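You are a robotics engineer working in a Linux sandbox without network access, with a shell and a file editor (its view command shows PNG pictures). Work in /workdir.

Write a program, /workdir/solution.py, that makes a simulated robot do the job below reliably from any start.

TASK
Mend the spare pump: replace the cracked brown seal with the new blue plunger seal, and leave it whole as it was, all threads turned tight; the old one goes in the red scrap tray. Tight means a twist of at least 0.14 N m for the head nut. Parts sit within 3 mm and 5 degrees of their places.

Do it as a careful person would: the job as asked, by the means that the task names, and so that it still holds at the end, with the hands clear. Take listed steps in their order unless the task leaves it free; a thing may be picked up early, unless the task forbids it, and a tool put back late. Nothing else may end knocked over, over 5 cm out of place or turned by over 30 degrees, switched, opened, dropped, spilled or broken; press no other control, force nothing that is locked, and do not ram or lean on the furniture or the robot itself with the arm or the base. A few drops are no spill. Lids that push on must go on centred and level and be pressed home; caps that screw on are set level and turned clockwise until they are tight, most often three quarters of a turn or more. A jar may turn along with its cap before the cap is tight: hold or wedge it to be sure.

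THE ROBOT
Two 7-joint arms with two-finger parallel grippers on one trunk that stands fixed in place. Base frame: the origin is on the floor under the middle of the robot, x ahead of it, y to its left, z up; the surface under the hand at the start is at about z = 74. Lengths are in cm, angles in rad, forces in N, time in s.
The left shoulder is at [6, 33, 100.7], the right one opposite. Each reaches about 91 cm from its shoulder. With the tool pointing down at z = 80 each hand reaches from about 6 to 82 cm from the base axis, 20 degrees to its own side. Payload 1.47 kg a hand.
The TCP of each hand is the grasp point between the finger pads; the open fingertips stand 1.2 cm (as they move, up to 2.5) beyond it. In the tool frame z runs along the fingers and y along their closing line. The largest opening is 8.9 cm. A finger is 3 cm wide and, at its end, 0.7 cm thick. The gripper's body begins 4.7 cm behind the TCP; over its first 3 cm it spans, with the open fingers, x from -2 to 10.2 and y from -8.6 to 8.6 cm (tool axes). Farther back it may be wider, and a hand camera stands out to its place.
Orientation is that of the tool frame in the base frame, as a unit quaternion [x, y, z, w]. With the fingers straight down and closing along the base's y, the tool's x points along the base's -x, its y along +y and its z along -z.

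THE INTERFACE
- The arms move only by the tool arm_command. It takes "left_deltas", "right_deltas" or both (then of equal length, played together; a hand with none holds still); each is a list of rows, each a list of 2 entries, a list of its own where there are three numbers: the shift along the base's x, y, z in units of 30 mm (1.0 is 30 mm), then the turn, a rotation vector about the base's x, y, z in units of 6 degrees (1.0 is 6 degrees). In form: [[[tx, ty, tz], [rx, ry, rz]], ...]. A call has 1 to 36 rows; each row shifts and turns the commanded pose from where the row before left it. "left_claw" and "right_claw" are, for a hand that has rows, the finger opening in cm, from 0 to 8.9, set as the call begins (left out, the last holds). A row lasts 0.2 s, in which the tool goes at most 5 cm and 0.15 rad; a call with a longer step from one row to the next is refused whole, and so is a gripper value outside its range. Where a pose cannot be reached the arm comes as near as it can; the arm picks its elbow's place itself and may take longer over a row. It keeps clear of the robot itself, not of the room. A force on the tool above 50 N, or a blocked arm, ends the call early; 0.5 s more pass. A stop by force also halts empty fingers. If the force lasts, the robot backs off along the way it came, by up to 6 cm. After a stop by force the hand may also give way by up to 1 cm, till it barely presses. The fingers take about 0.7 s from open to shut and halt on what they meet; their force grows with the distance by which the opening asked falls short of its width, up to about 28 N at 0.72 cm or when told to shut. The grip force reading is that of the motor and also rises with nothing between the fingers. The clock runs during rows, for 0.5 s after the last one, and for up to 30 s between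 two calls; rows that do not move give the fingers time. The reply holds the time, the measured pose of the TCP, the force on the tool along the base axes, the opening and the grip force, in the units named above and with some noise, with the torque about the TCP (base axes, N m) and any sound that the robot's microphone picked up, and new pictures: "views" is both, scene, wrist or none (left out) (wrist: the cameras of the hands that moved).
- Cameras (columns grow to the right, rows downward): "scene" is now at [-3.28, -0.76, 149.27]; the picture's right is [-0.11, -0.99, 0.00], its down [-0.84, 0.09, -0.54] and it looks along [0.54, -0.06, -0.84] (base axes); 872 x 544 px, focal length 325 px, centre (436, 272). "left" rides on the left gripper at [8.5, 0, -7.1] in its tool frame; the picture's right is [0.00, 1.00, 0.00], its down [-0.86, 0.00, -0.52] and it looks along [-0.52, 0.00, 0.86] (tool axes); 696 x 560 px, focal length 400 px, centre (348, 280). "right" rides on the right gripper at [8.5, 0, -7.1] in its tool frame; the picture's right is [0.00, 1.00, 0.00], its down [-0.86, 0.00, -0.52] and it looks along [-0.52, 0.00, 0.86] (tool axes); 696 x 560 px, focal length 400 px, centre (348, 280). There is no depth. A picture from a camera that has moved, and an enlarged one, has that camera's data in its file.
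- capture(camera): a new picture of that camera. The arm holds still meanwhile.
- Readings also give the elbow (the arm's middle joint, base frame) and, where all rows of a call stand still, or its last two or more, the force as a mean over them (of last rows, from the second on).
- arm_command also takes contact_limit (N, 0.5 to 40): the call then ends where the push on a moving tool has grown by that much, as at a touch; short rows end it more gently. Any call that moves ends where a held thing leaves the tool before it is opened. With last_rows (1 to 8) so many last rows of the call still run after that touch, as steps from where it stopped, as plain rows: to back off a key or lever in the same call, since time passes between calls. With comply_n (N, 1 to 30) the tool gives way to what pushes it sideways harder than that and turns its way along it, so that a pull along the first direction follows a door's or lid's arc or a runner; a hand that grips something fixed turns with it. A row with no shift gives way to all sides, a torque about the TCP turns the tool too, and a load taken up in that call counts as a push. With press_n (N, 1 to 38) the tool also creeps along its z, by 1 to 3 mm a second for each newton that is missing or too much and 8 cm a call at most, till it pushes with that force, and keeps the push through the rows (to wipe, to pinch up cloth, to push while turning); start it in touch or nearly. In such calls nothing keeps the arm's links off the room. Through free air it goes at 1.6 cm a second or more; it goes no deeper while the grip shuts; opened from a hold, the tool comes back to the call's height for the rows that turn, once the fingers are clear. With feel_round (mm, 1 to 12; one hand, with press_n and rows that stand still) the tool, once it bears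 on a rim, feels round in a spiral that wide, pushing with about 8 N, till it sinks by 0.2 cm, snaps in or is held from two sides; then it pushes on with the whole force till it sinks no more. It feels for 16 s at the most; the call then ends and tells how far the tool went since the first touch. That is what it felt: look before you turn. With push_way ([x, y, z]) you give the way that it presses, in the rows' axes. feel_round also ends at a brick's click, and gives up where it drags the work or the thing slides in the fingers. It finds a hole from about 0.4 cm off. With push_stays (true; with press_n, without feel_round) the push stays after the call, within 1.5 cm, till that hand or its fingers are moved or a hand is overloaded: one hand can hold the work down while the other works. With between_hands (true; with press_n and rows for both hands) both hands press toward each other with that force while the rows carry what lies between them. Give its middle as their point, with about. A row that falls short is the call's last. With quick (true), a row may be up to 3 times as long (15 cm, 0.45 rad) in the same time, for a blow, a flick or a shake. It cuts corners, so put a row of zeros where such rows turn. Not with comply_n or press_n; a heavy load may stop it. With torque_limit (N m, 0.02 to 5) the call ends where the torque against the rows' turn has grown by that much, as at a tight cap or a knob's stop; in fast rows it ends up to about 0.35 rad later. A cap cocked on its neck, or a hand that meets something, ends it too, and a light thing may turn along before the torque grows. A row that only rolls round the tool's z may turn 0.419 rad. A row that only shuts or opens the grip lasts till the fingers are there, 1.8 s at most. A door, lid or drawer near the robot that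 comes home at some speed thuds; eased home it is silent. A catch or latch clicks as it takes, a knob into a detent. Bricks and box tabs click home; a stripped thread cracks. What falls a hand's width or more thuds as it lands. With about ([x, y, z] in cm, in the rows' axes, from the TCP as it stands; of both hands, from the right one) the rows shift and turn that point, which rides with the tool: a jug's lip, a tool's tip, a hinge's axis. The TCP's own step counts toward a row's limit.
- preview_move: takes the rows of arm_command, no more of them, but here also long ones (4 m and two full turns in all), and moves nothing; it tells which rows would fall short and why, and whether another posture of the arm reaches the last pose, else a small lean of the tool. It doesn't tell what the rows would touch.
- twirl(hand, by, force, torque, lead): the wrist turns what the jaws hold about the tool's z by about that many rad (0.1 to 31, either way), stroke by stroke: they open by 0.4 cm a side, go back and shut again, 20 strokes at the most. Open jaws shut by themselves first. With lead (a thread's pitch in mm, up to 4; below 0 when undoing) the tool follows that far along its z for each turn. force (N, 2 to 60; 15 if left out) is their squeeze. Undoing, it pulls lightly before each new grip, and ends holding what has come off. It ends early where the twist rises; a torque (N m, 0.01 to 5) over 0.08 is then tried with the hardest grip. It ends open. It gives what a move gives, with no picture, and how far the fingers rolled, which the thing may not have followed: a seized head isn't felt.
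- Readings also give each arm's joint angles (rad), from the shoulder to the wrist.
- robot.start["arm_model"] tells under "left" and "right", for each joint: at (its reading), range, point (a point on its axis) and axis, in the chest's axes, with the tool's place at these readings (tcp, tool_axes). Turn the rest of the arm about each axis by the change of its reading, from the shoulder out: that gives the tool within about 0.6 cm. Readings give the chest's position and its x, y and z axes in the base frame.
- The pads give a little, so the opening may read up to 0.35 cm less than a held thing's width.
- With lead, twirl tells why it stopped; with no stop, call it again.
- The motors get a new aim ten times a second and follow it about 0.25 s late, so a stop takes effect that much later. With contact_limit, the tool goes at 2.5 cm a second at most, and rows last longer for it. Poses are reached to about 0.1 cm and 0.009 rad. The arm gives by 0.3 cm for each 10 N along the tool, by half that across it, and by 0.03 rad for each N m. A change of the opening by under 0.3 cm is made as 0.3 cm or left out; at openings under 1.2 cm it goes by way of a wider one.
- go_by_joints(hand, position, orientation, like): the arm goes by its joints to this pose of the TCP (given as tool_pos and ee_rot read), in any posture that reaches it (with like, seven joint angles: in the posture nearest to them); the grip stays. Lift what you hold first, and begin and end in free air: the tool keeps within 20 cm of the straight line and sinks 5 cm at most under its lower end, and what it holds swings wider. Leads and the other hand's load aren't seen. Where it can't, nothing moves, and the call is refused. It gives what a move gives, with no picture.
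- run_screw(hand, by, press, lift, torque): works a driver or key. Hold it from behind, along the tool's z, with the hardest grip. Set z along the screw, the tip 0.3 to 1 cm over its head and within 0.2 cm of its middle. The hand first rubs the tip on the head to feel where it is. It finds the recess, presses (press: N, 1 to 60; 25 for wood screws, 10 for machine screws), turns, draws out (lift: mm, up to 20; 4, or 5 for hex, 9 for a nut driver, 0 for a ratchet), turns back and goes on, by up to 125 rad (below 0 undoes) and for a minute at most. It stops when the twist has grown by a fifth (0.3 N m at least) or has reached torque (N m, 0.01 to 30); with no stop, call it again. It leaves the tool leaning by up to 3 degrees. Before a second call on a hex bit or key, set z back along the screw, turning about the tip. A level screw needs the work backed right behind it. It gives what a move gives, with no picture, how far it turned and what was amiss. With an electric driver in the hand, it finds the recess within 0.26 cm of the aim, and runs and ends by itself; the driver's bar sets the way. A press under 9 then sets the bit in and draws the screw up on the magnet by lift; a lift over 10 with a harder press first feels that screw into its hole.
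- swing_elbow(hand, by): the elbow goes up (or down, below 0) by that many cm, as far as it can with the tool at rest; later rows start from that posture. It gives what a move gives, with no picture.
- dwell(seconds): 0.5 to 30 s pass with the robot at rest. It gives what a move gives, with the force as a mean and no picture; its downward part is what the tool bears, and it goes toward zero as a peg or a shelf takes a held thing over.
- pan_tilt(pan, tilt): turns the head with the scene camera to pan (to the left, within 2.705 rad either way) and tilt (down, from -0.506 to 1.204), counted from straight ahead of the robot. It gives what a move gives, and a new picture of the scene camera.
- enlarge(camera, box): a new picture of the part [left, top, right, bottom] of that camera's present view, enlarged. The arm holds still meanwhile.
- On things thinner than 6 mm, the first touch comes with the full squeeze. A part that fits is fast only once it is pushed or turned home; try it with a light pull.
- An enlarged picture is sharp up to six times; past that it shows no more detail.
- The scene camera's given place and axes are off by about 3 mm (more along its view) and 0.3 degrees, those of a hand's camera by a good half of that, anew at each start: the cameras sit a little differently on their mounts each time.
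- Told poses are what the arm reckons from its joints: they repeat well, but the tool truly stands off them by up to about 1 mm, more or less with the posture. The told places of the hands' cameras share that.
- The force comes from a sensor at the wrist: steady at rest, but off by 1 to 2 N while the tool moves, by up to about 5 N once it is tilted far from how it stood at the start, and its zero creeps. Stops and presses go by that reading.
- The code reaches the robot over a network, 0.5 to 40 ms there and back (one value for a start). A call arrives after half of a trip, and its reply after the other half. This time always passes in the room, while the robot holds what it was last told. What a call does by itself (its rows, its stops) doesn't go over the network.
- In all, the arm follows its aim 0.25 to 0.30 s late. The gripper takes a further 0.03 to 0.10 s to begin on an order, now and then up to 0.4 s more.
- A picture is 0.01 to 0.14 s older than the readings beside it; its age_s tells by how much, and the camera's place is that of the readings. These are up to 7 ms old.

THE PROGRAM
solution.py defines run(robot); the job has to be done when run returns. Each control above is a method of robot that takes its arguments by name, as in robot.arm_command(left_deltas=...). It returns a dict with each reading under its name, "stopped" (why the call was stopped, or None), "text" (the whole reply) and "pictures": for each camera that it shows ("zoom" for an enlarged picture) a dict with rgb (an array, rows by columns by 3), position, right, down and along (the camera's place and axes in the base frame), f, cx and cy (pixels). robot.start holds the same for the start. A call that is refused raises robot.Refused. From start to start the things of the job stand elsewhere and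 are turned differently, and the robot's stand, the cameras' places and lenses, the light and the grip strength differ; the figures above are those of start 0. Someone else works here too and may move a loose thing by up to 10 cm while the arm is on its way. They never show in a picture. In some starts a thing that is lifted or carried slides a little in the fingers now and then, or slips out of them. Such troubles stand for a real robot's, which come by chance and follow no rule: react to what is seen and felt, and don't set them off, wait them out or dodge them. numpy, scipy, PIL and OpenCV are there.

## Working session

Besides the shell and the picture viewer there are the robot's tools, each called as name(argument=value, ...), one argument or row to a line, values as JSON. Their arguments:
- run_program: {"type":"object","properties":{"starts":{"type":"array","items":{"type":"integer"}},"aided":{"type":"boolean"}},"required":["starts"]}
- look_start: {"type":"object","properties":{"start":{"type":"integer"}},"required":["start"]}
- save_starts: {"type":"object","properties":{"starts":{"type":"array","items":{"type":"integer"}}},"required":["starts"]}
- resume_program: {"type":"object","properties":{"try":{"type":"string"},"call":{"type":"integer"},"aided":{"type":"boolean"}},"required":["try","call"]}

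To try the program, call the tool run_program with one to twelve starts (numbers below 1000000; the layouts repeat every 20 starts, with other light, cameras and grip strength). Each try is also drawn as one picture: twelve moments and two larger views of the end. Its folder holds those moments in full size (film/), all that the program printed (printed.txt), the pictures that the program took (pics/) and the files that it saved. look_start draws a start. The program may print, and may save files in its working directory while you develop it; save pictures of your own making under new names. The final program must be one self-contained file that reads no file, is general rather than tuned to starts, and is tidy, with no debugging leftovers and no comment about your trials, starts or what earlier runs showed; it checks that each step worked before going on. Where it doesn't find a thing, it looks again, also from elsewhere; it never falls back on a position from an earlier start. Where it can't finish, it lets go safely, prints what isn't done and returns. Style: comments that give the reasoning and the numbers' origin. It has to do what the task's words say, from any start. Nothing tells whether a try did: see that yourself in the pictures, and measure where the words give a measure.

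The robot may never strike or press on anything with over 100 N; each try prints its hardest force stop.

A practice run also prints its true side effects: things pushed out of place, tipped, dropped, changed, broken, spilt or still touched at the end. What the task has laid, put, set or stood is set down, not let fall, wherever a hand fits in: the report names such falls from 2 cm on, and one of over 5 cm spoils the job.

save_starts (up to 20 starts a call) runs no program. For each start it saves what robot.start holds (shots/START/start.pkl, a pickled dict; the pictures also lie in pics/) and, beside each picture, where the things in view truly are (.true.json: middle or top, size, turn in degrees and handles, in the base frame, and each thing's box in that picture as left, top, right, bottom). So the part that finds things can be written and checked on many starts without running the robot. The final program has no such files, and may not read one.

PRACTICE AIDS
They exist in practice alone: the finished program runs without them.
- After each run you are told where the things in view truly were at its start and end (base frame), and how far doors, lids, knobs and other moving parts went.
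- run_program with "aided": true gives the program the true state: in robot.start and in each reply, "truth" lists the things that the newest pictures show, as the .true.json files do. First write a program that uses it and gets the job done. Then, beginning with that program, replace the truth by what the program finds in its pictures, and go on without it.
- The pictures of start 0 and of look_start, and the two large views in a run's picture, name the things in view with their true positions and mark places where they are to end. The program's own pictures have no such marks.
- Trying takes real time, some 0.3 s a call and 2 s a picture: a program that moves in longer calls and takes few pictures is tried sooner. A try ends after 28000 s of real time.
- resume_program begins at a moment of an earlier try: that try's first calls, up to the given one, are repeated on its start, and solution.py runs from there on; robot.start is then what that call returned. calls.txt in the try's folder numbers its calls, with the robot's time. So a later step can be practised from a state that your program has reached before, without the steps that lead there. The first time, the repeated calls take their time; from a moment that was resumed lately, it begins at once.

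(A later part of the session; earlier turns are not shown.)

```bash
cd /workdir && cat src/p5_bench.py
```

```text
# ------------------------------------------------------------- finding, taking and setting down

HOVER = 6.5         # over a grip; the fingertips then clear every loose thing, wherever it has been moved
LEAN_BACK = -65     # any farther, and the gripper's body would meet the table
LEAN_OVER = 55      # the same the other way, where the camera comes first
HANDLE_DEPTH = 1.0  # the wrench's handle goes this far beyond the TCP, to clear the gripper's body


class Bench:
    """The things on the table, and the handling that is the same for all of them."""

    def __init__(self, robot):
        self.robot, self.hands = robot, [Hand(robot, 'left'), Hand(robot, 'right')]
        self.stack, self.nuts = new_stack(), [new_nut(), new_nut()]
        self.pump, self.tray, self.leaflet = new_pump(self.stack), new_tray(), new_leaflet()
        self.wrench, self.stand = new_wrench(), new_stand()
        self.old_seal = new_seal('the brown seal', is_brown)
        self.new_seal = new_seal('the blue seal', is_blue)
        # The new seal is soft: 2 mm under its width holds it with some 2 N and leaves it nearly round.
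        self.new_seal.squeeze, self.new_seal.held_shape = 1.95, seal_shape((1.03, 0.91, 1))
        # 7 mm under the case's width gives the full grip, yet cannot close on the narrower head alone.
        self.stack.squeeze = 3.5
        self.things = [self.pump, self.stack, *self.nuts, self.old_seal, self.new_seal,
                       self.tray, self.wrench, self.stand, self.leaflet]
        self.white = None
        self.snags = []  # TCP poses at which the fingers met something unforeseen

    def room(self, without=None):
        left_out = [without] + [hand.load for hand in self.hands]
        return Room([thing for thing in self.things if thing not in left_out], self.pump)

    def hand_for(self, *places):
        """The left hand if it reaches them all, as the pump's open end is on its side; else the right."""
        for hand in self.hands:
            if hand.reaches(*places):
                return hand
        raise Trouble('neither hand reaches')

    # ----- getting about

    def headroom(self, hand, at, angles, body):
        """The point, raised till hand and load pass over all that is within 2 cm of them."""
        points = body @ attitude(angles).T + at
        # A load goes low, where a slip does least harm; but a small one over the tray's rim, and
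        # the wrench higher by the 3 cm that it can sag between the pads without falling out.
        least = TABLE + {self.stack: 1.5, self.wrench: 6.2}.get(hand.load, 3.2)
        return at + UP * max(0, (np.maximum(self.room().floor(points, 2) + 1.5, least) - points[:, 2]).max())

    def route(self, hand, at):
        """41 points on the way to a place. A load comes to the pump and leaves it straight by the front:
        over the round motor, a fallen part would roll far."""
        pump, corners = self.pump.pose, [hand.aim, at]
        if hand.load and hand.load is not self.stack:
            ends = pump.local(corners)
            over = Room([self.pump], self.pump).floor(np.linspace(*corners, 41)) > TABLE
            if over.mean() * norm((at - hand.aim)[:2]) > (15 if over.all() else 8) and ends[:, 1].max() < 6.5:
                corners[1:1] = pump.place([[x, min(y, -13), z] for x, y, z in ends])
        marks = np.cumsum([0, *norm(np.diff(corners, axis=0)[:, :2], axis=1) + 1e-3])
        stations = np.linspace(0, marks[-1], 41)
        return np.column_stack([np.interp(stations, marks, column) for column in np.transpose(corners)])

    def travel(self, hand, at, angles, opening=None, stay_clear=False):
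        """Go to a pose over whatever is in the way, with the other hand at home."""
        for other in self.hands:
            if other is not hand:
                self.retire(other)
        if hand.turned_over and hand.load is None:
            with contextlib.suppress(Trouble):
                hand.unwind()
        if opening is not None and abs(hand.opening - opening) > 0.3:
            hand.claw(opening)
        try:
            self.glide(hand, at, angles)
        except Stuck:  # the posture drifts from move to move, till a joint is at its end
            hand.unwind()
            self.glide(hand, at, angles)
        if hand.aim[2] > at[2] + 0.13 and not stay_clear:
            hand.go(at, pace=2)

    def glide(self, hand, at, angles):
        body = hand_points(hand.opening)
        path, turns = self.route(hand, at), np.linspace(hand.angles, angles, 41)
        if hand.load:
            body = np.vstack([body, hand.hold.place(hand.load.corners)])
            path[1:-1, 2] = TABLE
        heights = np.array([self.headroom(hand, *station, body)[2] for station in zip(path, turns)])
        # One hump at most, with slopes, so that the lagging arm doesn't cut its corners by much.
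        heights = np.minimum(np.maximum.accumulate(heights), np.maximum.accumulate(heights[::-1])[::-1])
        way = np.cumsum([0, *norm(np.diff(path[:, :2], axis=0), axis=1) + 0.15 * norm(turns[1] - turns[0])])
        path[:, 2] = (heights - (4 if hand.load else 1.5) * abs(way - way[:, None])).max(1)
        if path[0, 2] > hand.aim[2] + 0.3:
            hand.go(path[0])
        hand.follow(path, turns)

    def retire(self, hand):
        if norm(hand.aim - hand.home[0]) > 1:
            self.travel(hand, *hand.home)

    # ----- finding

    def scene(self, pan=0.0):
        picture = self.robot.pan_tilt(pan=pan, tilt=0.95)['pictures']['scene']
        if self.white is None:
            self.white = cast_of(picture)
        return View(picture, self.white)

    def survey(self):
        """Find everything before anything is taken apart, and check the hands' cameras."""
        for hand in self.hands:
            hand.unwind()
        ahead, pump = np.array([50, 0, TABLE]), self.pump
        for pan in (0.0, 0.35, -0.35):
            view = self.scene(pan)
            pump.pose = pump.pose or search(view, pump, self.room(), ahead, 50)
            if pump.pose is None:
                continue
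            self.stack.pose = pump.pose.carrying(Pose(UP * DECK))
            behind = [pump.pose.carrying(Pose([x, 22, 0], turn(yaw))) for x in (-9, 9) for yaw in range(-30, 31, 3)]
            self.leaflet.pose = self.leaflet.pose or scan(view, self.leaflet.shape, behind, 14)
            for thing in (self.wrench, self.tray, self.new_seal):
                thing.pose = thing.pose or search(view, thing, self.room(), ahead, 50)
            if self.wrench.pose and self.tray.pose:
                break
        else:
            raise Trouble('the pump, the wrench and the tray are not all in sight')
        self.stand.pose = self.wrench.pose
        for hand, beyond in zip(self.hands[::-1], (40, -20)):
            self.calibrate(hand, beyond)
        if self.new_seal.pose is None:
            self.hunt(self.new_seal)
        self.new_seal.lost = False

    def calibrate(self, hand, beyond):
        """Over the bare table beyond the pump's end, looking outward; if need be, turned a little."""
        for aside in (0, 35, -35):
            angles = np.array([180 - (90 + aside) * hand.sign, 0, 0])
            self.travel(hand, self.pump.pose.place([beyond, -8, 14]), angles, WIDE, stay_clear=True)
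            if hand.calibrate():
                return
        raise Trouble(f'the {hand.side} camera does not show its fingers')

    def see(self, view, thing, within=0):
        """Whether a view shows the thing where it was, or `within` so far of there; notes its pose if so."""
        near = thing.pose.place(thing.skin.mean(0)) if thing.pose else self.pump.pose.at
        pose = None
        if thing in self.nuts:
            for twin in self.nuts:
                if twin is not thing and not twin.lost:
                    view.hide(twin.pose.place(twin.corners))
        if thing.pose:
            foot = np.append(near[:2], self.room(thing).floor(near)[0] if thing.small else TABLE)
            pose = settle(view, thing, thing.postures(foot), 1.3)
        if within and pose is None:
            pose = search(view, thing, self.room(thing), near, within)
        if pose is None:
            return False
        if thing is self.stack and abs(wrap(pose.yaw - thing.pose.yaw)) > 90:
            pose.R = turn(180) @ pose.R  # its ends look alike, but are to go back as they were
        thing.pose = pose
        return True

    def peer(self, spot, height=20, yaw=None):
        """A hand's view of a spot on the table from above, or from as near there as it gets."""
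        at = np.append(spot[:2], TABLE + height)
        hand = max(self.hands, key=lambda h: (h.load is not None, min(h.slack(at), 1), -norm(h.aim - at)))
        while hand.slack(at + UP * 4) < 1:
            at[:2] += (hand.shoulder - at)[:2] / norm((hand.shoulder - at)[:2])
        aside = 0 if yaw is None else np.clip(wrap(yaw - hand.facing(at)), -145, 145)
        with contextlib.suppress(Stuck):
            angles = np.array([hand.facing(at) + aside, 0, 0])
            self.travel(hand, at, angles, None if hand.load else WIDE, stay_clear=True)
        return hand.look()

    def confirm(self, thing):
        """Whether it shows the same from a side where nothing hides it, looking into its bore."""
        room, first = self.room(thing), thing.middle
        for _ in range(2):
            axis = thing.pose.R[:, 2]
            way = max(ring(1, 0, sides=12), key=lambda way: abs(way @ axis) + 0.1 * abs(way[1])
                      - 2 * room.hides(first - UP * 0.5, first - 14 * way + UP * 21))
            if not self.see(self.peer(first - 6 * way, 14, heading(way)), thing) or norm(thing.middle - first) > 1.5:
                break
            if abs(axis @ thing.pose.R[:, 2]) > 0.9:
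                return True
        return False

    def views_about(self, centre):
        """Ever farther views in search of something that was last at `centre`."""
        yield self.peer(centre)
        for hand in self.hands:
            if hand.load is None:
                self.retire(hand)
        whole = self.scene()
        box = box_around(whole, centre + 15 * ring(1, 0, sides=8))
        yield View(self.robot.enlarge(camera='scene', box=box)['pictures']['zoom'], self.white)
        yield whole
        # The pump hides the strip behind it from the head.
        behind = self.pump.pose.place([[x, 6, 0] for x in (0, 18, -18, 36)])
        for spot in [*sorted(behind, key=lambda spot: norm(spot - centre)), *(centre + ring(13, 0, sides=4))]:
            yield self.peer(spot)

    def hunt(self, thing):
        last, centre = thing.pose, thing.middle if thing.pose else self.pump.pose.at
        for view in self.views_about(np.append(centre[:2], TABLE)):
            for _ in range(3):
                if not self.see(view, thing, 60):
                    break
                view.hide(thing.pose.place(thing.corners))
                if not thing.small or self.confirm(thing):
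                    thing.lost = False
                    return
                thing.pose = last
        raise Trouble(f'{thing.name} is nowhere to be seen')

    # ----- taking

    def best_grip(self, thing, hands):
        """The hand, the grip, and the TCP and angles for it that have the most room; None if none has any."""
        room, level = self.room(thing), thing.pose.place(thing.corners)[:, 2].min()
        options = []
        for hand, grip in itertools.product(hands, thing.grips()):
            facing = hand.facing(grip.point)
            yaw = facing + wrap(grip.yaw - facing)
            if abs(yaw - facing) < 168:  # past 145 the last joint may be at its end, by how the elbow stands
                turning = abs(yaw - hand.angles[0]) / 600 + abs(yaw - facing) / 900 + 5 * (abs(yaw - facing) > 145)
                options.append((grip.cost + turning + hands.index(hand), hand, grip, np.array([yaw, grip.lean, 0])))
        best, merit = None, -math.inf
        for cost, hand, grip, angles in sorted(options, key=lambda option: option[0]):
            if 1.5 - cost < merit:
                break
            # The pads reach 7.5 mm past the point, unless that brings their ends within 2.3 mm of the floor.
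            R, tip = attitude(angles), fingertips(grip.width)
            at = grip.point - R @ [grip.edge, 0, tip - 0.75]
            half = grip.width / 2 + 0.4
            ends = Pose(at, R).place([[x / 4, y, tip] for x in range(-6, 7) for y in (half, -half)])
            short = max(0, (np.minimum(room.floor(ends, 0.2), level) + 0.23 - ends[:, 2]).max()) / -R[2, 2]
            at -= short * R[:, 2]
            if short > (0.6 if thing.lying else 0.15 + thing.size[2] / 2) or hand.slack(at + UP * HOVER, angles) < 0.7:
                continue
            if room.gap(ends, level) == 0:  # the quick test first
                continue
            gap = room.gap(hand_points(grip.width + grip.spare) @ R.T + at, level)
            cost += 5 * (gap < 0.15)
            cost += 2 * sum(norm(snag.at - at) < 1 and abs(snag.R[:, 1] @ R[:, 1]) > 0.97 for snag in self.snags)
            if gap > 0.01 and min(gap, 1.5) - cost > merit:
                best, merit = (hand, grip, at, angles), min(gap, 1.5) - cost
        return best

    def wrench_grip(self, pose):
        """The right hand's TCP and angles for work with the wrench. Without the lean it misses the far nut."""
        handy = self.hands[1].facing(pose.at) - 55
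        angles = np.array([handy + wrap(pose.yaw - handy, 180), 40, 0])
        _, across, along = attitude(angles).T
        handle = pose.place(UP * HANDLE)
        # The jaws set it upright across the closing line, so they go over its foot.
        return handle - across * ((handle - pose.at) @ across) - HANDLE_DEPTH * along, angles

    def can_take_wrench(self, pose, margin=1.0):
        hand, (at, angles) = self.hands[1], self.wrench_grip(pose)
        gap = self.room(self.wrench).gap(Pose(at, attitude(angles)).place(hand_points(4)), TABLE)
        return min(gap, hand.slack(at + UP * 4, angles)) > margin and not hand.cramped(at + UP * 4, angles)

    def grasp(self, hand, thing, at, angles, grip=None):
        """Come straight down from above the thing, and shut on it."""
        hand.go(np.append(at[:2], hand.aim[2]), angles)
        if hand.go(at, pace=0.5, touch=5) and hand.aim[2] > at[2] + 0.3:
            self.snags.append(Pose(at, attitude(angles)))
            raise Trouble(f'the fingers met something on the way to {thing.name}')
        self.shut_on(hand, thing, *(grip[:2] if grip else (thing.middle, thing.size[1])))

    def shut_on(self, hand, thing, point, width):
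        before = hand.opening
        # A small part on its side may turn between the jaws, so they shut fully and any width will do.
        squeeze, least = (0, 0.4) if thing.small and thing.lying else (thing.squeeze, width - thing.give)
        hand.claw(squeeze)
        if not least < hand.opening < width + 0.35:
            hand.claw(before)
            raise Trouble(f'the fingers did not shut on {thing.name}')
        hold, point = hand.tool.relative(thing.pose), thing.pose.local(point)
        if not thing.small:  # the pads have turned its flat sides to lie against them
            side = hold.R[:, abs(hold.R[1]).argmax()]
            hold.R = Rotation.from_rotvec(np.cross(side * np.sign(side[1]), [0, 1, 0])).as_matrix() @ hold.R
        hold.at[1] -= hold.place(point)[1]  # and the jaws have centred it
        hand.note_load(thing, hold)

    def lift(self, hand, height, limit=20):
        """Raise the load straight up. A light grip reads the same with nothing in it, so that is looked at."""
        thing = hand.load
        if hand.shift(UP * height, pace=0.5, touch=limit):
            raise Trouble(f'{thing.name} has caught on something')
        if thing is self.new_seal and not thing.lying and not thing.has_colour(hand.look(), hand.held):
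            raise Dropped(f'{thing.name} is not in the fingers')

    def pick(self, thing, hands):
        """Take a loose thing from wherever it now lies; returns the hand that has it."""
        for _ in range(6):
            if thing.lost:
                self.hunt(thing)
            plan = self.best_grip(thing, hands)
            if plan is None:
                thing.lost = True
                self.hunt(self.tray)  # it is loose, and may no longer be in the way
                raise Trouble(f'there is no room to take {thing.name}')
            hand, grip, at, angles = plan
            self.travel(hand, at + UP * HOVER, angles, grip.width + grip.spare, stay_clear=True)
            view = hand.look()
            thing.lost = not self.see(view, thing)
            if thing.lost:
                continue
            if norm(self.tray.middle - thing.middle) < 15:  # it may have been moved, too
                self.see(view, self.tray)
            taker, grip, at, angles = self.best_grip(thing, hands) or [None] * 4
            if taker is hand and norm((at - hand.aim)[:2]) < 1.3 and norm(angles - hand.angles) < 35:
                if abs(hand.opening - grip.width - grip.spare) > 0.3:
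                    hand.claw(grip.width + grip.spare)
                self.grasp(hand, thing, at, angles, grip)
                self.lift(hand, 1.5)
                return hand, grip
        raise Trouble(f'{thing.name} could not be taken')

    def take(self, thing, *places):
        """Take a thing upright and squarely, in a hand that reaches the places.

        Where the first grip cannot be such a one, the thing is set down in the open and taken again.
        """
        able = [hand for hand in self.hands if hand.reaches(*places)]
        for _ in range(4):
            hand, grip = self.pick(thing, able + [hand for hand in self.hands if hand not in able])
            if hand in able and grip.cost == 0 and not thing.lying:
                return hand
            self.park(hand, hand if hand in able else self.hand_for(*places))
        raise Trouble(f'{thing.name} could not be taken squarely')

    # ----- setting down

    def resting_place(self, hand, spot, angles):
        """The TCP at which the load touches down on a spot."""
        held = Pose(ORIGIN, attitude(angles)).carrying(hand.hold)
        return spot - np.append(held.place(hand.load.centre)[:2], held.place(hand.load.corners)[:, 2].min())

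    def set_down(self, hand, spot, angles):
        thing, at = hand.load, self.resting_place(hand, spot, angles)
        self.travel(hand, at + UP * 1.8, angles)
        hand.go(at - UP * 0.6, pace=0.15, touch=6 if thing is self.stack else 3)
        self.release(hand, hand.held)
        hand.shift(-HOVER * attitude(angles)[:, 2])

    def release(self, hand, pose):
        thing, hand.load = hand.load, None
        thing.pose, thing.lost = pose, False
        hand.claw(max(hand.opening, thing.size[1] * thing.small) + 1.6)

    def standing_lean(self, hand):
        """The lean that stands the load up, or levels it if it has swivelled; None if the grip allows none."""
        lean = LEAN_BACK if hand.load.small else np.clip(angles_of(hand.hold.R.T, 0)[1], LEAN_BACK, LEAN_OVER)
        leant = Pose(ORIGIN, attitude([0, lean, 0]))
        held = leant.carrying(hand.hold)
        fingers, foot = leant.place(hand_points(hand.opening))[:, 2].min(), held.place(hand.load.corners)[:, 2].min()
        return lean if hand.load.would_stand(held) and fingers > foot - 0.45 else None

    def open_spots(self, thing, near):
        """Places on the table with room about them, nearest first. Its front edge is 28 cm from the pump."""
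        room, pump = self.room(), self.pump.pose
        spots = np.array([[x, y, 0] for x in range(-36, 49, 3) for y in range(-21, 1, 3)])
        if thing is not self.stack:  # the strip off the pump's open end is kept for that
            spots = spots[(spots[:, 1] < -7) | (spots[:, 0] > 0)]
        spots = [spot for spot in pump.place(spots) if room.gap(spot[None], TABLE) > 5.5]
        if thing is self.wrench:  # a leaning hand needs this much beside anything tall
            spots = [spot for spot in spots if room.gap(spot[None], TABLE + 5) > 14
                     and self.can_take_wrench(Pose(spot, turn(self.hands[1].facing(spot) - 80)), 3)]
        outward = 0.5 if thing is self.stack else 0
        return sorted(spots, key=lambda spot: norm((spot - near)[:2]) + outward * pump.local(spot)[0])

    def park(self, hand, taker=None):
        """Set the load down on the nearest open spot in the taker's reach; upright, if the grip allows."""
        thing, room, lean = hand.load, self.room(), self.standing_lean(hand)
        body = np.vstack([hand_points(hand.opening + 1.8), hand.hold.place(thing.corners)])
        for spot in self.open_spots(thing, hand.aim):
            if not (taker or hand).reaches(spot + UP * 10):
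                continue
            facing = hand.facing(spot)
            if thing is self.wrench and lean is not None:  # with its handle across the right arm, as in the stand
                stood = Pose(ORIGIN, attitude([facing, lean, 0])).carrying(hand.hold)
                handy = facing + wrap(self.hands[1].facing(spot) - 80 - stood.yaw, 180)
            elif hand.held.tilt < 45:
                handy = np.clip(hand.angles[0], facing - 90, facing + 90)
            elif lean is None:  # it stays lying: across the arm, where the better grip is easy
                handy = facing + wrap(hand.angles[0] - heading(hand.held.R[:, 2]) + 90, 180)
            else:
                handy = facing
            for yaw in handy + np.array([0, 20, -20, 40, -40, 60, -60]):
                angles = np.array([yaw, hand.angles[1] if lean is None else lean, 0])
                at = self.resting_place(hand, spot, angles)
                R = attitude(angles)
                handles = hand.slack(at + UP * HOVER, angles) > 1 and not hand.cramped(at - HOVER * R[:, 2], angles)
                if handles and room.gap(body @ R.T + at, TABLE) > 2.5:
                    return self.set_down(hand, spot, angles)
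        raise Trouble(f'there is no room to set {thing.name} down')
```

```bash
cd /workdir && cat src/p6_job.py
```

```text
# ----------------------------------------------------------------------------------- the job

FINGER_TIGHT = 0.1  # N m; the fingers slip on a nut from 0.13 N m on, short of what is asked
TIGHT = 0.33        # N m; the 0.14 that is asked, with room for the reading's scatter of 0.05


class Job(Bench):
    """The repair, step by step. Each step begins by looking, so that it can be tried again."""

    def __init__(self, robot):
        super().__init__(robot)
        self.studs = self.plunger = None  # the nuts' seats, and the old seal's x on the pump
        self.tight = set()  # the nuts that have borne the twist

    def on_pump(self, x, height=0.0, yaw=0.0):
        return self.pump.pose.carrying(Pose([x, 0, DECK + height], turn(yaw)))

    def slanted(self, hand):
        """Angles for work on the pump: the camera 30 degrees off its axis, so that no stud is in the way."""
        return np.array([180 + wrap(self.pump.pose.yaw + 90 - 120 * hand.sign), 0, 0])

    @property
    def fitter(self):
        return self.hand_for(*[self.on_pump(x, 12).at for x in STUDS])

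    # ----- looking at the pump

    def stack_on_pump(self, seated=False):
        """The stack's pose if it is on the studs, else None."""
        hand, seat = self.fitter, self.on_pump(0)
        self.travel(hand, seat.at + UP * 12, self.slanted(hand) + [30 * hand.sign, 0, 0], WIDE)
        view = hand.look()
        heights = [0] if seated else np.arange(0, 2.1, 0.3)  # a seal that is not home holds it up
        guesses = [self.on_pump(0, height, yaw) for height in heights for yaw in (-2, -1, 0, 1, 2)]
        if seated:
            pose = fit_long(view, self.stack.shape, scan(view, self.stack.shape, guesses, 1.5), LEVEL_PLAY)
        else:
            pose = fit(view, self.stack.shape, scan(view, self.stack.shape, guesses, 0.1), (0.04, 0.04, 0.3, 1, 1, 0.3))
        return pose if pose.match > 0.35 and self.stack.has_colour(view, pose) else None

    def nut_on(self, k, seated=False):
        """The pose of the nut on a stud, else None.

        One picture cannot tell height from distance, so either the stud's place is taken as known,
        or else that the nut is seated.
        """
        hand, seat = self.fitter, self.studs[k]
        self.travel(hand, seat.at + UP * 6, self.slanted(hand), 3)
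        view, shape = hand.look(seat.place(ring(1.5, 1))), self.nuts[k].shape
        rises = [0] if seated else np.arange(0, 1.4, 0.1)
        guesses = [Pose(seat.at + UP * rise, turn(yaw)) for rise in rises for yaw in range(0, 60, 10)]
        rough = scan(view, shape, guesses, 0.7 if seated else 0.06)
        pose = fit(view, shape, rough, LEVEL_PLAY if seated else (0.03, 0.03, 0.3, 0.01, 0.01, 8))
        return pose if pose.match > 0.45 else None

    def plunger_view(self, hand, x):
        seat = self.on_pump(x)
        self.travel(hand, seat.at + UP * 9, self.slanted(hand), None if hand.load else 4.2)
        return hand.look(seat.place(ring(2, 1)))

    def seal_on(self, view, seal, x):
        """The pose of that seal if it is down on the plunger at x, else None."""
        pose = scan(view, seal.shape, [self.on_pump(x)], 0.25)
        if pose.match > 0.3 and seal.has_colour(view, pose):
            return fit(view, seal.shape, pose, LEVEL_PLAY)
        return None

    def measure_pump(self):
        pose = self.stack_on_pump(seated=True)
        if pose is None:
            raise Trouble('the pump head is not to be seen from above')
        self.pump.pose = Pose(np.append(pose.at[:2], TABLE), turn(pose.yaw))
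        self.studs = [self.on_pump(x, HEAD_TOP) for x in STUDS]
        for k in (1, 0):
            pose = self.nut_on(k, seated=True)
            if pose is None:
                raise Trouble('a head nut is not to be seen')
            self.studs[k].at[:2] = pose.at[:2]
            self.nuts[k].pose, self.nuts[k].lost = pose, False
        # The enlarged nuts are the surer marks, but are seen in another posture, which costs a millimetre.
        between = (self.studs[0].at + self.studs[1].at)[:2] / 2
        if norm(between - self.pump.pose.at[:2]) > 0.2:
            self.pump.pose.at[:2] = between
        self.stack.pose = self.on_pump(0)

    # ----- fitting a held thing

    def check_hold(self, hand):
        """Look whether the load has slid in the fingers. Till it has, its pose as taken is the more exact."""
        thing, view = hand.load, hand.look()
        tool, held = hand.tool, hand.held
        if thing.small:
            square = Pose(held.at, tool.R @ attitude(ORIGIN) @ turn(thing.period / 2))
            pose = scan(view, thing.held_shape, [square], 1, tool.R)
            if pose.match < 0.25 or norm(pose.at - held.at) > 0.28 or not thing.has_colour(view, pose):
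                raise Trouble(f'{thing.name} has slid in the fingers')
            return
        # Between flat pads a thing can only slide along them and turn about the closing line.
        guesses = [tool.carrying(Pose(ORIGIN, turn(0, pitch))).carrying(hand.hold) for pitch in np.arange(-12, 12.1, 1)]
        rough = scan(view, thing.shape, guesses, 1.2, tool.R[:, [0, 2, 1]])
        pose = fit(view, thing.shape, rough, (0.15, 0.02, 0.15, 0.1, 1.5, 0.1), tool.R, tool.at)
        if pose.match < 0.3:
            raise Trouble(f'{thing.name} is not to be made out in the fingers')
        if norm(pose.place(thing.corners) - held.place(thing.corners), axis=1).max() > 0.3:
            hand.hold = tool.relative(pose)

    def over(self, hand, goal, height, near_yaw=None):
        """The TCP and the angles that have the load `height` over its goal."""
        pose = Pose(goal.at + UP * height, goal.R).carrying(hand.hold.relative(Pose(ORIGIN)))
        return pose.at, angles_of(pose.R, hand.angles[0] if near_yaw is None else near_yaw)

    def line_up(self, hand, goal, height, near_yaw):
        self.travel(hand, *self.over(hand, goal, height, near_yaw))
        self.check_hold(hand)

    def line_up_small(self, hand, at, height):
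        """The same for a nut or seal, whose turn is free; returns the goal."""
        angles = self.slanted(hand)
        goal = Pose(at, attitude(angles) @ hand.hold.R)
        self.line_up(hand, goal, height, angles[0])
        return goal

    def height_over(self, hand, goal):
        return hand.held.at[2] - goal.at[2]

    def ease_down(self, hand, goal, rim, play, sight=None):
        """Lower the load to its goal, into a fit that begins `rim` above that and leaves `play` all round.

        Where it stands on the rim, it is raised and tried a little aside, in a sunflower's pattern
        that leaves no gap as wide as the play. Where it rubs farther in, the hand leans on it and
        gives way to the push from the side. `sight` is the line along which the goal was seen.
        """
        offsets = [turn(137.5 * k) @ [0.7 * play * math.sqrt(k), 0, 0] for k in range(1, 61)]
        hand.go(*self.over(hand, goal, rim + 0.8), pace=0.5, touch=4)
        hand.rest()
        free, rubs = hand.force, 0
        while offsets and rubs < 6:
            hand.shift(-UP * (self.height_over(hand, goal) + 0.25), pace=0.15, touch=4)
            height = self.height_over(hand, goal)
            # What stays just short of its goal is there, and has slid down in the fingers.
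            if height < 0.27 or (rubs >= 3 and height < min(1, rim - 0.3)):
                return
            if height > rim + 0.4:
                hand.shift(UP * 1.5, pace=0.5)
                raise Trouble(f'{hand.load.name} touches down too early; it may have slid in the fingers')
            if height < rim - 0.3:
                rubs += 1
                hand.shift(-UP * 0.2)
                # The arm gives 0.015 cm for each N from the side.
                hand.shift(np.append(np.clip(0.03 * (hand.force - free)[:2], -0.1, 0.1), 0.2))
            else:
                hand.shift(UP * 0.5, pace=0.5)
                hand.go(*self.over(hand, Pose(goal.at + offsets.pop(0), goal.R), self.height_over(hand, goal)))
        if sight is None or abs(height - rim) > 0.6:
            raise Trouble(f'{hand.load.name} does not go down into its place')
        # A stretched arm can stand some millimetres higher or lower than it reads, and then the goal
        # is that much farther or nearer on its sight line. The touch has told by how much.
        hand.shift(UP, pace=0.5)
        self.ease_down(hand, Pose(goal.at + sight * (height - rim) / sight[2], goal.R), rim, play)

    # ----- taking it apart

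    def remove_nut(self, k):
        hand, nut = self.fitter, self.nuts[k]
        pose = self.nut_on(k)
        if pose is None:
            nut.lost = True
            return self.park(self.take(nut, self.studs[k].at + UP * HOVER))
        self.close_over(hand, nut, pose)
        for _ in range(6):
            stopped = hand.twirl(by=-31, lead=-PITCH)
            if 'come off' in stopped:
                break
            if 'nothing' in stopped:
                raise Trouble('the fingers lost the nut')
        else:
            raise Trouble('the nut does not come off')
        hand.note_load(nut, Pose([0, 0, fingertips(1.3) + 0.25], attitude(ORIGIN) @ turn(30)))
        hand.shift(UP * 2.2, pace=0.5)
        hand.raise_elbow()
        self.park(hand)

    def close_over(self, hand, nut, pose):
        """Bring the open fingers down beside the flats of a nut on its stud."""
        nut.pose = pose
        angles = hand.angles + [wrap(pose.yaw + 30 - hand.angles[0], 60), 0, 0]
        hand.go(np.append(pose.at[:2], hand.aim[2]), angles)
        at = pose.at + UP * (fingertips(1.3) + 0.23)
        if hand.go(at, pace=0.5, touch=5) and hand.aim[2] > at[2] + 0.3:
            raise Trouble('the fingers met something on the way to a nut')

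    def remove_stack(self):
        hand, stack = self.fitter, self.stack
        pose = self.stack_on_pump()
        if pose is None:
            return self.hunt(stack)
        stack.pose = pose
        hand.claw(6.5)
        angles = np.array([hand.angles[0] + wrap(pose.yaw - hand.angles[0], 180), 0, 0])
        self.grasp(hand, stack, pose.at + UP * (fingertips(4.2) + 0.7), angles)
        # It weighs 10 N; much more than that means that it has caught on the studs.
        self.lift(hand, STUD_TOP + 1.8, 25)
        self.park(hand)

    def find_old_seal(self):
        for x in PLUNGERS[::-1]:
            self.old_seal.pose = self.seal_on(self.plunger_view(self.fitter, x), self.old_seal, x)
            if self.old_seal.pose:
                self.plunger = x
                return
        raise Trouble('neither plunger shows a brown seal')

    def pull_off(self, hand, seal, pose):
        """From the place where `plunger_view` leaves the hand."""
        seal.pose = pose
        self.grasp(hand, seal, pose.at + UP * (fingertips(2.15) + 0.23), hand.angles)
        self.lift(hand, PLUNGER_TOP + 1)

    def scrap_old_seal(self):
        seal, tray, over = self.old_seal, self.tray, self.on_pump(self.plunger, 11).at
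        hand = next((hand for hand in self.hands if hand.reaches(over, tray.middle + UP * 11)), self.fitter)
        on_pump = norm((seal.middle - over)[:2]) < 3
        pose = on_pump and self.seal_on(self.plunger_view(hand, self.plunger), seal, self.plunger)
        if pose:
            self.pull_off(hand, seal, pose)
        else:
            hand = self.take(seal, tray.middle + UP * 11)
        for _ in range(5):
            above = tray.middle + UP * 11
            if not hand.reaches(above):
                self.park(hand, self.hand_for(above))
                hand = self.take(seal, above)
            angles = np.array([np.clip(hand.angles[0], hand.facing(above) - 90, hand.facing(above) + 90), 0, 0])
            self.travel(hand, above - UP * 3, angles, stay_clear=True)
            if not self.see(hand.look(), tray, 25):
                self.hunt(tray)
            elif norm((tray.middle - hand.aim)[:2]) < 3:
                break
        self.set_down(hand, tray.pose.at + UP * TRAY_FLOOR, hand.angles)
        view = hand.look()
        seen = self.see(view, tray) and self.see(view, seal, 9)
        if not seen or (abs(tray.pose.local(seal.middle)[:2]) > tray.size[:2] / 2 - 0.5).any():
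            raise Trouble('the brown seal is not in the tray')

    # ----- putting it together

    def fit_new_seal(self):
        hand, seal, seat = self.fitter, self.new_seal, self.on_pump(self.plunger)
        if norm((seal.middle - seat.at)[:2]) > 1:
            hand = self.take(seal, seat.at + UP * 11)
            self.slip_over_plunger(hand, seat)
        view = self.plunger_view(hand, self.plunger)
        pose = self.seal_on(view, seal, self.plunger)
        if pose is None:
            cocked = Pose(seat.at + UP * (PLUNGER_TOP - 0.7))
            if not seal.has_colour(view, cocked):
                self.hunt(seal)
                raise Trouble('the blue seal has fallen off its plunger')
            # Pressed down askew it would only wedge, so it comes off again, in a firmer grip.
            light, seal.squeeze = seal.squeeze, 1.8
            try:
                self.pull_off(hand, seal, cocked)
            finally:
                seal.squeeze = light
            raise Trouble('the blue seal has caught on the end of its plunger')
        # Press it home with a fingertip on each side of the plunger, and feel how high it stands.
        hand.go(pose.at + UP * (PLUNGER_TOP + 0.5 + fingertips(1.5)), pace=1)
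        hand.claw(1.5)
        hand.go(pose.at + UP * (0.7 + fingertips(1.5)), pace=0.15, touch=8)
        proud = hand.tool.at[2] - fingertips(1.5) - seat.at[2] - seal.size[2]
        hand.shift(UP * 3, pace=1)
        if proud > 0.25:
            raise Trouble('the blue seal is not home on its plunger')
        seal.pose = pose

    def slip_over_plunger(self, hand, seat):
        """The bore leaves 0.4 mm all round, so the plunger is measured just as the seal was."""
        view = self.plunger_view(hand, self.plunger)
        plunger = fit(view, PLUNGER_SHAPE, scan(view, PLUNGER_SHAPE, [seat], 0.3), LEVEL_PLAY)
        if plunger.match < 0.35:
            raise Trouble('the bare plunger is not to be seen')
        goal = self.line_up_small(hand, plunger.at, PLUNGER_TOP + 1.6)
        hand.go(*self.over(hand, goal, PLUNGER_TOP + 0.3), pace=0.4)
        # The squeezed bore drags with up to 5 N, and the light grip may slide down the seal. Once it
        # is over the plunger's end that does no harm: let go, it springs round and is loose.
        with contextlib.suppress(Dropped):
            hand.go(*self.over(hand, goal, 0.05), pace=0.15, touch=11)
        self.release(hand, seat)

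    def replace_stack(self):
        stack, seat = self.stack, self.on_pump(0)
        if norm((stack.middle - seat.at)[:2]) < 3:
            pose = self.stack_on_pump()
            if pose and pose.at[2] - seat.at[2] < 0.15:
                return
            self.remove_stack()
        hand = self.take(stack, *[self.on_pump(x, 12).at for x in STUDS])
        self.line_up(hand, seat, STUD_TOP + 1.6, hand.facing(seat.at))
        self.ease_down(hand, seat, STUD_TOP, 0.08)
        self.release(hand, seat)
        hand.shift(UP * HOVER)
        pose = self.stack_on_pump()
        if pose is None or norm(pose.at - seat.at) > 0.2:
            raise Trouble('the head is not down on its seat')

    def replace_nut(self, k):
        hand, nut, seat = self.fitter, self.nuts[k], self.studs[k]
        pose = norm((nut.middle - seat.at)[:2]) < 1.5 and self.nut_on(k)
        if pose:
            self.close_over(hand, nut, pose)
        else:
            hand = self.take(nut, *[self.on_pump(x, 12).at for x in STUDS])
            rim = STUD_TOP - HEAD_TOP - THREAD
            self.ease_down(hand, self.line_up_small(hand, seat.at + UP * THREAD, rim + 1.6), rim, 0.07)
            hand.load, nut.pose = None, seat
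        # A rub can pass for the seat, so each stop is tried once more, and a little harder.
        for _ in range(5):
            if (hand.twirl(by=31, lead=PITCH, torque=FINGER_TIGHT)
                    and hand.twirl(by=7, lead=PITCH, torque=1.5 * FINGER_TIGHT)):
                break
        hand.claw(3)
        hand.shift(UP * 3.5, pace=1)
        hand.raise_elbow()
        pose = self.nut_on(k)
        if pose is None or pose.at[2] - seat.at[2] > 0.3:
            raise Trouble('a head nut has not run down')
        nut.pose, nut.lost = Pose(seat.at, pose.R), False

    # ----- the wrench

    def find_wrench(self, hand):
        """Measure the stand and the wrench in it, which may lean by a degree or two; False if it is empty."""
        stand, wrench, handle = self.stand, self.wrench, self.wrench.shape[:1]
        self.travel(hand, stand.pose.at + UP * 19, np.array([180 + wrap(stand.pose.yaw + 90, 180), 0, 0]), WIDE)
        view = hand.look()
        guesses = [stand.pose.carrying(Pose(UP * STAND_FLOOR, turn(yaw))) for yaw in range(-30, 31, 3)]
        seen = fit(view, handle, scan(view, handle, guesses, 2), LEVEL_PLAY)
        there = seen.match > 0.4 and wrench.has_colour(view, seen)
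        if there:
            view.hide(seen.place(handle[0].corners * [1.05, 1.3, 1]))  # or its edge passes for the stand's
        pose = settle(view, stand, [stand.pose.carrying(Pose(ORIGIN, turn(yaw))) for yaw in (-3, 0, 3)], 2)
        if pose is None:
            raise Trouble('the wrench stand is not to be seen')
        stand.pose, foot = pose, pose.at + UP * STAND_FLOOR
        if there:
            wrench.pose = Pose(foot, Rotation.from_rotvec(np.cross(UP, seen.at - foot) / HANDLE).as_matrix() @ seen.R)
        return there

    def recover_wrench(self, hand):
        """After a fall, find the wrench and stand it on its socket where that hand can take it."""
        for _ in range(4):
            self.hunt(self.wrench)
            if not self.wrench.lying and self.can_take_wrench(self.wrench.pose):
                return
            self.park(self.pick(self.wrench, self.hands[::-1])[0], hand)
        raise Trouble('the fallen wrench could not be stood up')

    def take_wrench(self, hand):
        wrench = self.wrench
        if not self.find_wrench(hand):
            self.recover_wrench(hand)
        at, angles = self.wrench_grip(wrench.pose)
        self.travel(hand, at - 5 * attitude(angles)[:, 2], angles, 4)
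        if hand.go(at, pace=0.5, touch=5):
            raise Trouble('the fingers met something on the way to the wrench')
        self.shut_on(hand, wrench, wrench.pose.place(UP * HANDLE), 1.6)
        self.lift(hand, STAND_TOP + 1)

    def measure_wrench(self, hand, view):
        """Between the pads the wrench can sag and swivel; a side force of 3 N swivels it.

        The camera sees the handle end on. That end is found first, then the swivel about it that
        puts the socket where the picture has it. A slide toward the camera hardly shows, so after
        more than a small sag the wrench has to be taken afresh.
        """
        shape, held, grip = self.wrench.shape, hand.held, UP * HANDLE
        end = grip + [3.7 * np.sign(held.local(view.camera.at)[0]), 0, 0]
        upward, across = held.R[:, [2, 1]] * [1, 0.1], held.R[:, [1, 1]] / 2
        rough = scan(view, shape[:1], [held.pitched(angle, grip) for angle in range(-6, 7, 3)], 1.5, upward)
        rough = scan(view, shape[2:], [rough.pitched(angle, end) for angle in np.arange(-10, 10, 0.2)], 0.2, across)
        pose = fit(view, shape, rough, (0.03, 0.05, 0.3, 0.3, 2, 0.3), rough.R, rough.place(grip))
        if pose.match < 0.4:
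            raise Trouble('the wrench is not to be made out in the fingers')
        hand.hold = hand.tool.relative(pose)
        if norm(hand.hold.place(grip) - [0, 0, HANDLE_DEPTH]) > 0.6:
            raise Trouble('the wrench has slid in the fingers')

    def dock(self, hand, target, yaw, period, depth, rim):
        """Lower the socket over a nut or into the stand, in a turn that fits and leaves room to tighten."""
        def goal(at, yaw):
            ahead = hand.held.yaw - hand.angles[0]
            # Leaning so, the wrist turns freely between yaws of 20 and 100.
            return Pose(at + UP * depth, turn(ahead + 70 + wrap(yaw - ahead - 70, period)))

        # From a little aside and back, this hand's camera sees the target past the socket.
        rough = goal(target.pose.at, yaw)
        aside = attitude([self.over(hand, rough, 0, 70)[1][0], 0, 0]) @ [1.5, 2.5, 0]
        self.travel(hand, *self.over(hand, Pose(rough.at + aside, rough.R), rim + 2, 70))
        view = hand.look()
        self.measure_wrench(hand, view)
        guesses = [target.pose.carrying(Pose(ORIGIN, turn(step))) for step in range(-12, 13, 3)]
        pose = fit(view, target.shape, scan(view, target.shape, guesses, 0.6), LEVEL_PLAY)
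        if pose.match < 0.45:
            raise Trouble(f'{target.name} is not to be seen from the wrench')
        exact = goal(pose.at, yaw + wrap(pose.yaw - target.pose.yaw, 60))
        hand.go(*self.over(hand, exact, rim + 1.7))
        self.ease_down(hand, exact, rim, 0.05, pose.at + UP * rim - view.camera.at)

    def tighten(self, k):
        hand, nut = self.hands[1], self.nuts[k]
        for _ in range(3):
            if nut not in self.tight:
                if hand.load is None:
                    self.take_wrench(hand)
                self.stroke(hand, nut)
        if nut not in self.tight:
            raise Trouble('the nut does not get tight')

    def stroke(self, hand, nut):
        """Turn a nut till it is tight or the wrist is at its end, and lift the socket off."""
        self.dock(hand, nut, nut.pose.yaw, 60, 0, nut.size[2])
        hand.shift(UP * 0.15)
        tip = hand.hold.at
        free = hand.twist_about(tip)
        while nut not in self.tight and hand.angles[0] > 22:
            hand.swivel(-4, tip)
            if hand.twist_about(tip) - free >= TIGHT:
                self.tight.add(nut)
        nut.pose = Pose(nut.pose.at, turn(hand.held.yaw + 4))
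        # Back within the socket's play: with 0.1 N m left on it, it takes 25 N to pull it off.
        for angle in (4, 1.5, 1.5):
            hand.swivel(angle, tip)
            if hand.twist_about(tip) - free < 0.05:
                break
        self.lift(hand, nut.size[2] + 1.7, 35)

    def return_wrench(self):
        hand = self.hands[1]
        if hand.load is None:
            if self.find_wrench(hand):
                return
            self.take_wrench(hand)
        self.dock(hand, self.stand, self.stand.pose.yaw, 180, STAND_FLOOR, STAND_TOP - STAND_FLOOR)
        self.release(hand, hand.held)
        hand.shift(-5 * attitude(hand.angles)[:, 2], pace=1)
        if not self.find_wrench(hand):
            raise Trouble('the wrench is not back in its stand')

    # ----- all of it

    def regroup(self, trouble):
        """After a mishap: note where a dropped thing fell, and get the hands empty and free of the work."""
        for hand in self.hands:
            thing = hand.load
            if isinstance(trouble, Stuck):
                with contextlib.suppress(Trouble):
                    hand.unwind()
            if thing and isinstance(trouble, Dropped):
                fallen, hand.load, thing.lost = hand.held, None, True
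                thing.pose = Pose(np.append(fallen.at[:2], self.room(thing).floor(fallen.at)[0]), turn(fallen.yaw))
            elif thing:
                self.park(hand)
            elif norm(hand.aim - hand.home[0]) > 1:
                hand.claw(max(hand.opening, 3))
                hand.shift(UP * 3, pace=1)

    def insist(self, step, *arguments):
        for _ in range(7):
            try:
                return step(*arguments)
            except Trouble as first:
                trouble = first
            for _ in range(3):
                try:
                    self.regroup(trouble)
                    break
                except Trouble as further:
                    trouble = further
            if any(hand.load for hand in self.hands):  # the step would begin by opening the fingers
                break
        raise trouble

    def leave(self):
        """Set down whatever is still held, if need be right where it is, and take the hands away."""
        for hand in self.hands:
            with contextlib.suppress(Trouble, self.robot.Refused):
                if hand.load:
                    self.park(hand)
            with contextlib.suppress(Trouble, self.robot.Refused):
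                if hand.load:
                    hand.shift(UP * (TABLE - hand.held.at[2]), pace=0.3, touch=5)
                    self.release(hand, hand.held)
                self.retire(hand)

    def steps(self):
        return [('finding the things', self.survey),
                ('measuring the pump', self.measure_pump),
                ('undoing the first nut', self.remove_nut, 0),
                ('undoing the second nut', self.remove_nut, 1),
                ('lifting the head off', self.remove_stack),
                ('finding the brown seal', self.find_old_seal),
                ('scrapping the brown seal', self.scrap_old_seal),
                ('fitting the blue seal', self.fit_new_seal),
                ('putting the head back', self.replace_stack),
                ('running the first nut down', self.replace_nut, 1),
                ('running the second nut down', self.replace_nut, 0),
                ('tightening the first nut', self.tighten, 1),
                ('tightening the second nut', self.tighten, 0),
                ('putting the wrench back', self.return_wrench)]


def run(robot):
    job = Job(robot)
    steps = job.steps()
    try:
        while steps:
            job.insist(*steps[0][1:])
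            steps.pop(0)
        print('The pump is mended.')
    except Exception as trouble:  # whatever it was, the hands have to let go safely
        print(f'Stopped, as {trouble}. Not done: ' + ', '.join(step[0] for step in steps) + '.')
    job.leave()
```

```bash
cd /workdir && grep -nE '== step|> ease_down|> dock|measure_wrench|!!' runs/084_start610/log.txt | cut -c1-220 | tail -40; awk '/TOUCH/{print $1}' runs/084_start610/log.txt | tr '\n' ' '
```

```text
10:   22  == step 1 call 13
15:   35  == step 2 call 26
26:  217  == step 3 call 46
37:  405  == step 4 call 67
46:  434  == step 5 call 86
49:  441  == step 6 call 92
60:  470  == step 7 call 119
75:  514  == step 8 call 163
86:  536   > ease_down L P[46.51 14.93 81.8 ] y-89.9 t0.0 m0.00 6.50 0.08
90:  558  == step 9 call 194
98:  571     !! shut_on Trouble('the fingers did not shut on a head nut')
116:  604   > ease_down L P[46.46  9.33 87.75] y-29.8 t0.2 m0.00 0.55 0.07
124:  767  == step 10 call 254
135:  784   > ease_down L P[46.49 20.55 87.75] y-30.1 t0.2 m0.00 0.55 0.07
144:  951  == step 11 call 287
151:  974   > dock R nut 16.07 60 0 1.60
152:  981    measure_wrench R v34 -> None hold P[ 6.11 -0.    8.33] y-179.5 t40.0 m0.83 open 1.60
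153:  983    > ease_down R P[46.53  9.26 87.  ] y76.1 t0.0 m0.00 1.60 0.05 [  5.56  11.99 -12.22]
162:  998  == step 12 call 322
164:  998   > dock R nut 14.38 60 0 1.60
165: 1001    measure_wrench R v35 -> None hold P[6.11 0.01 8.35] y-179.7 t40.0 m0.84 open 1.60
166: 1003    > ease_down R P[46.54 20.46 87.  ] y73.8 t0.0 m0.00 1.60 0.05 [  5.85  11.92 -12.22]
174: 1017  == step 13 call 340
176: 1017   > dock R stand 89.66 180 0.35 2.40
177: 1025    measure_wrench R v36 -> None hold P[6.08 0.01 8.39] y-179.4 t39.8 m0.81 open 1.60
178: 1027    > ease_down R P[ 46.95 -18.16  74.35] y89.9 t0.0 m0.00 2.40 0.05 [  2.46  13.04 -12.61]
240: 1280     > ease_down R P[ 46.97 -18.04  74.23] y89.9 t0.0 m0.00 2.40 0.05
214 402 432 467 551 609 788 793 989 1009 1031 1036 1040 1044 1048 1052 1056 1060 1064 1068 1073 1077 1081 1085 1089 1093 1097 1101 1106 1110 1114 1118 1122 1126 1131 1135 1139 1143 1147 1152 1156 1160 1164 1168 1172 1176 1181 1185 1189 1193 1197 1201 1205 1209 1213 1218 1222 1226 1230 1234 1238 1242 1247 1251 1255 1259 1263 1267 1272 1276 1284 1288 1292 1296 1300 1304 1309 1313 1317 1321 1325 1330 1334 1338 1342 1346 1350 1354 1358 1366 
```

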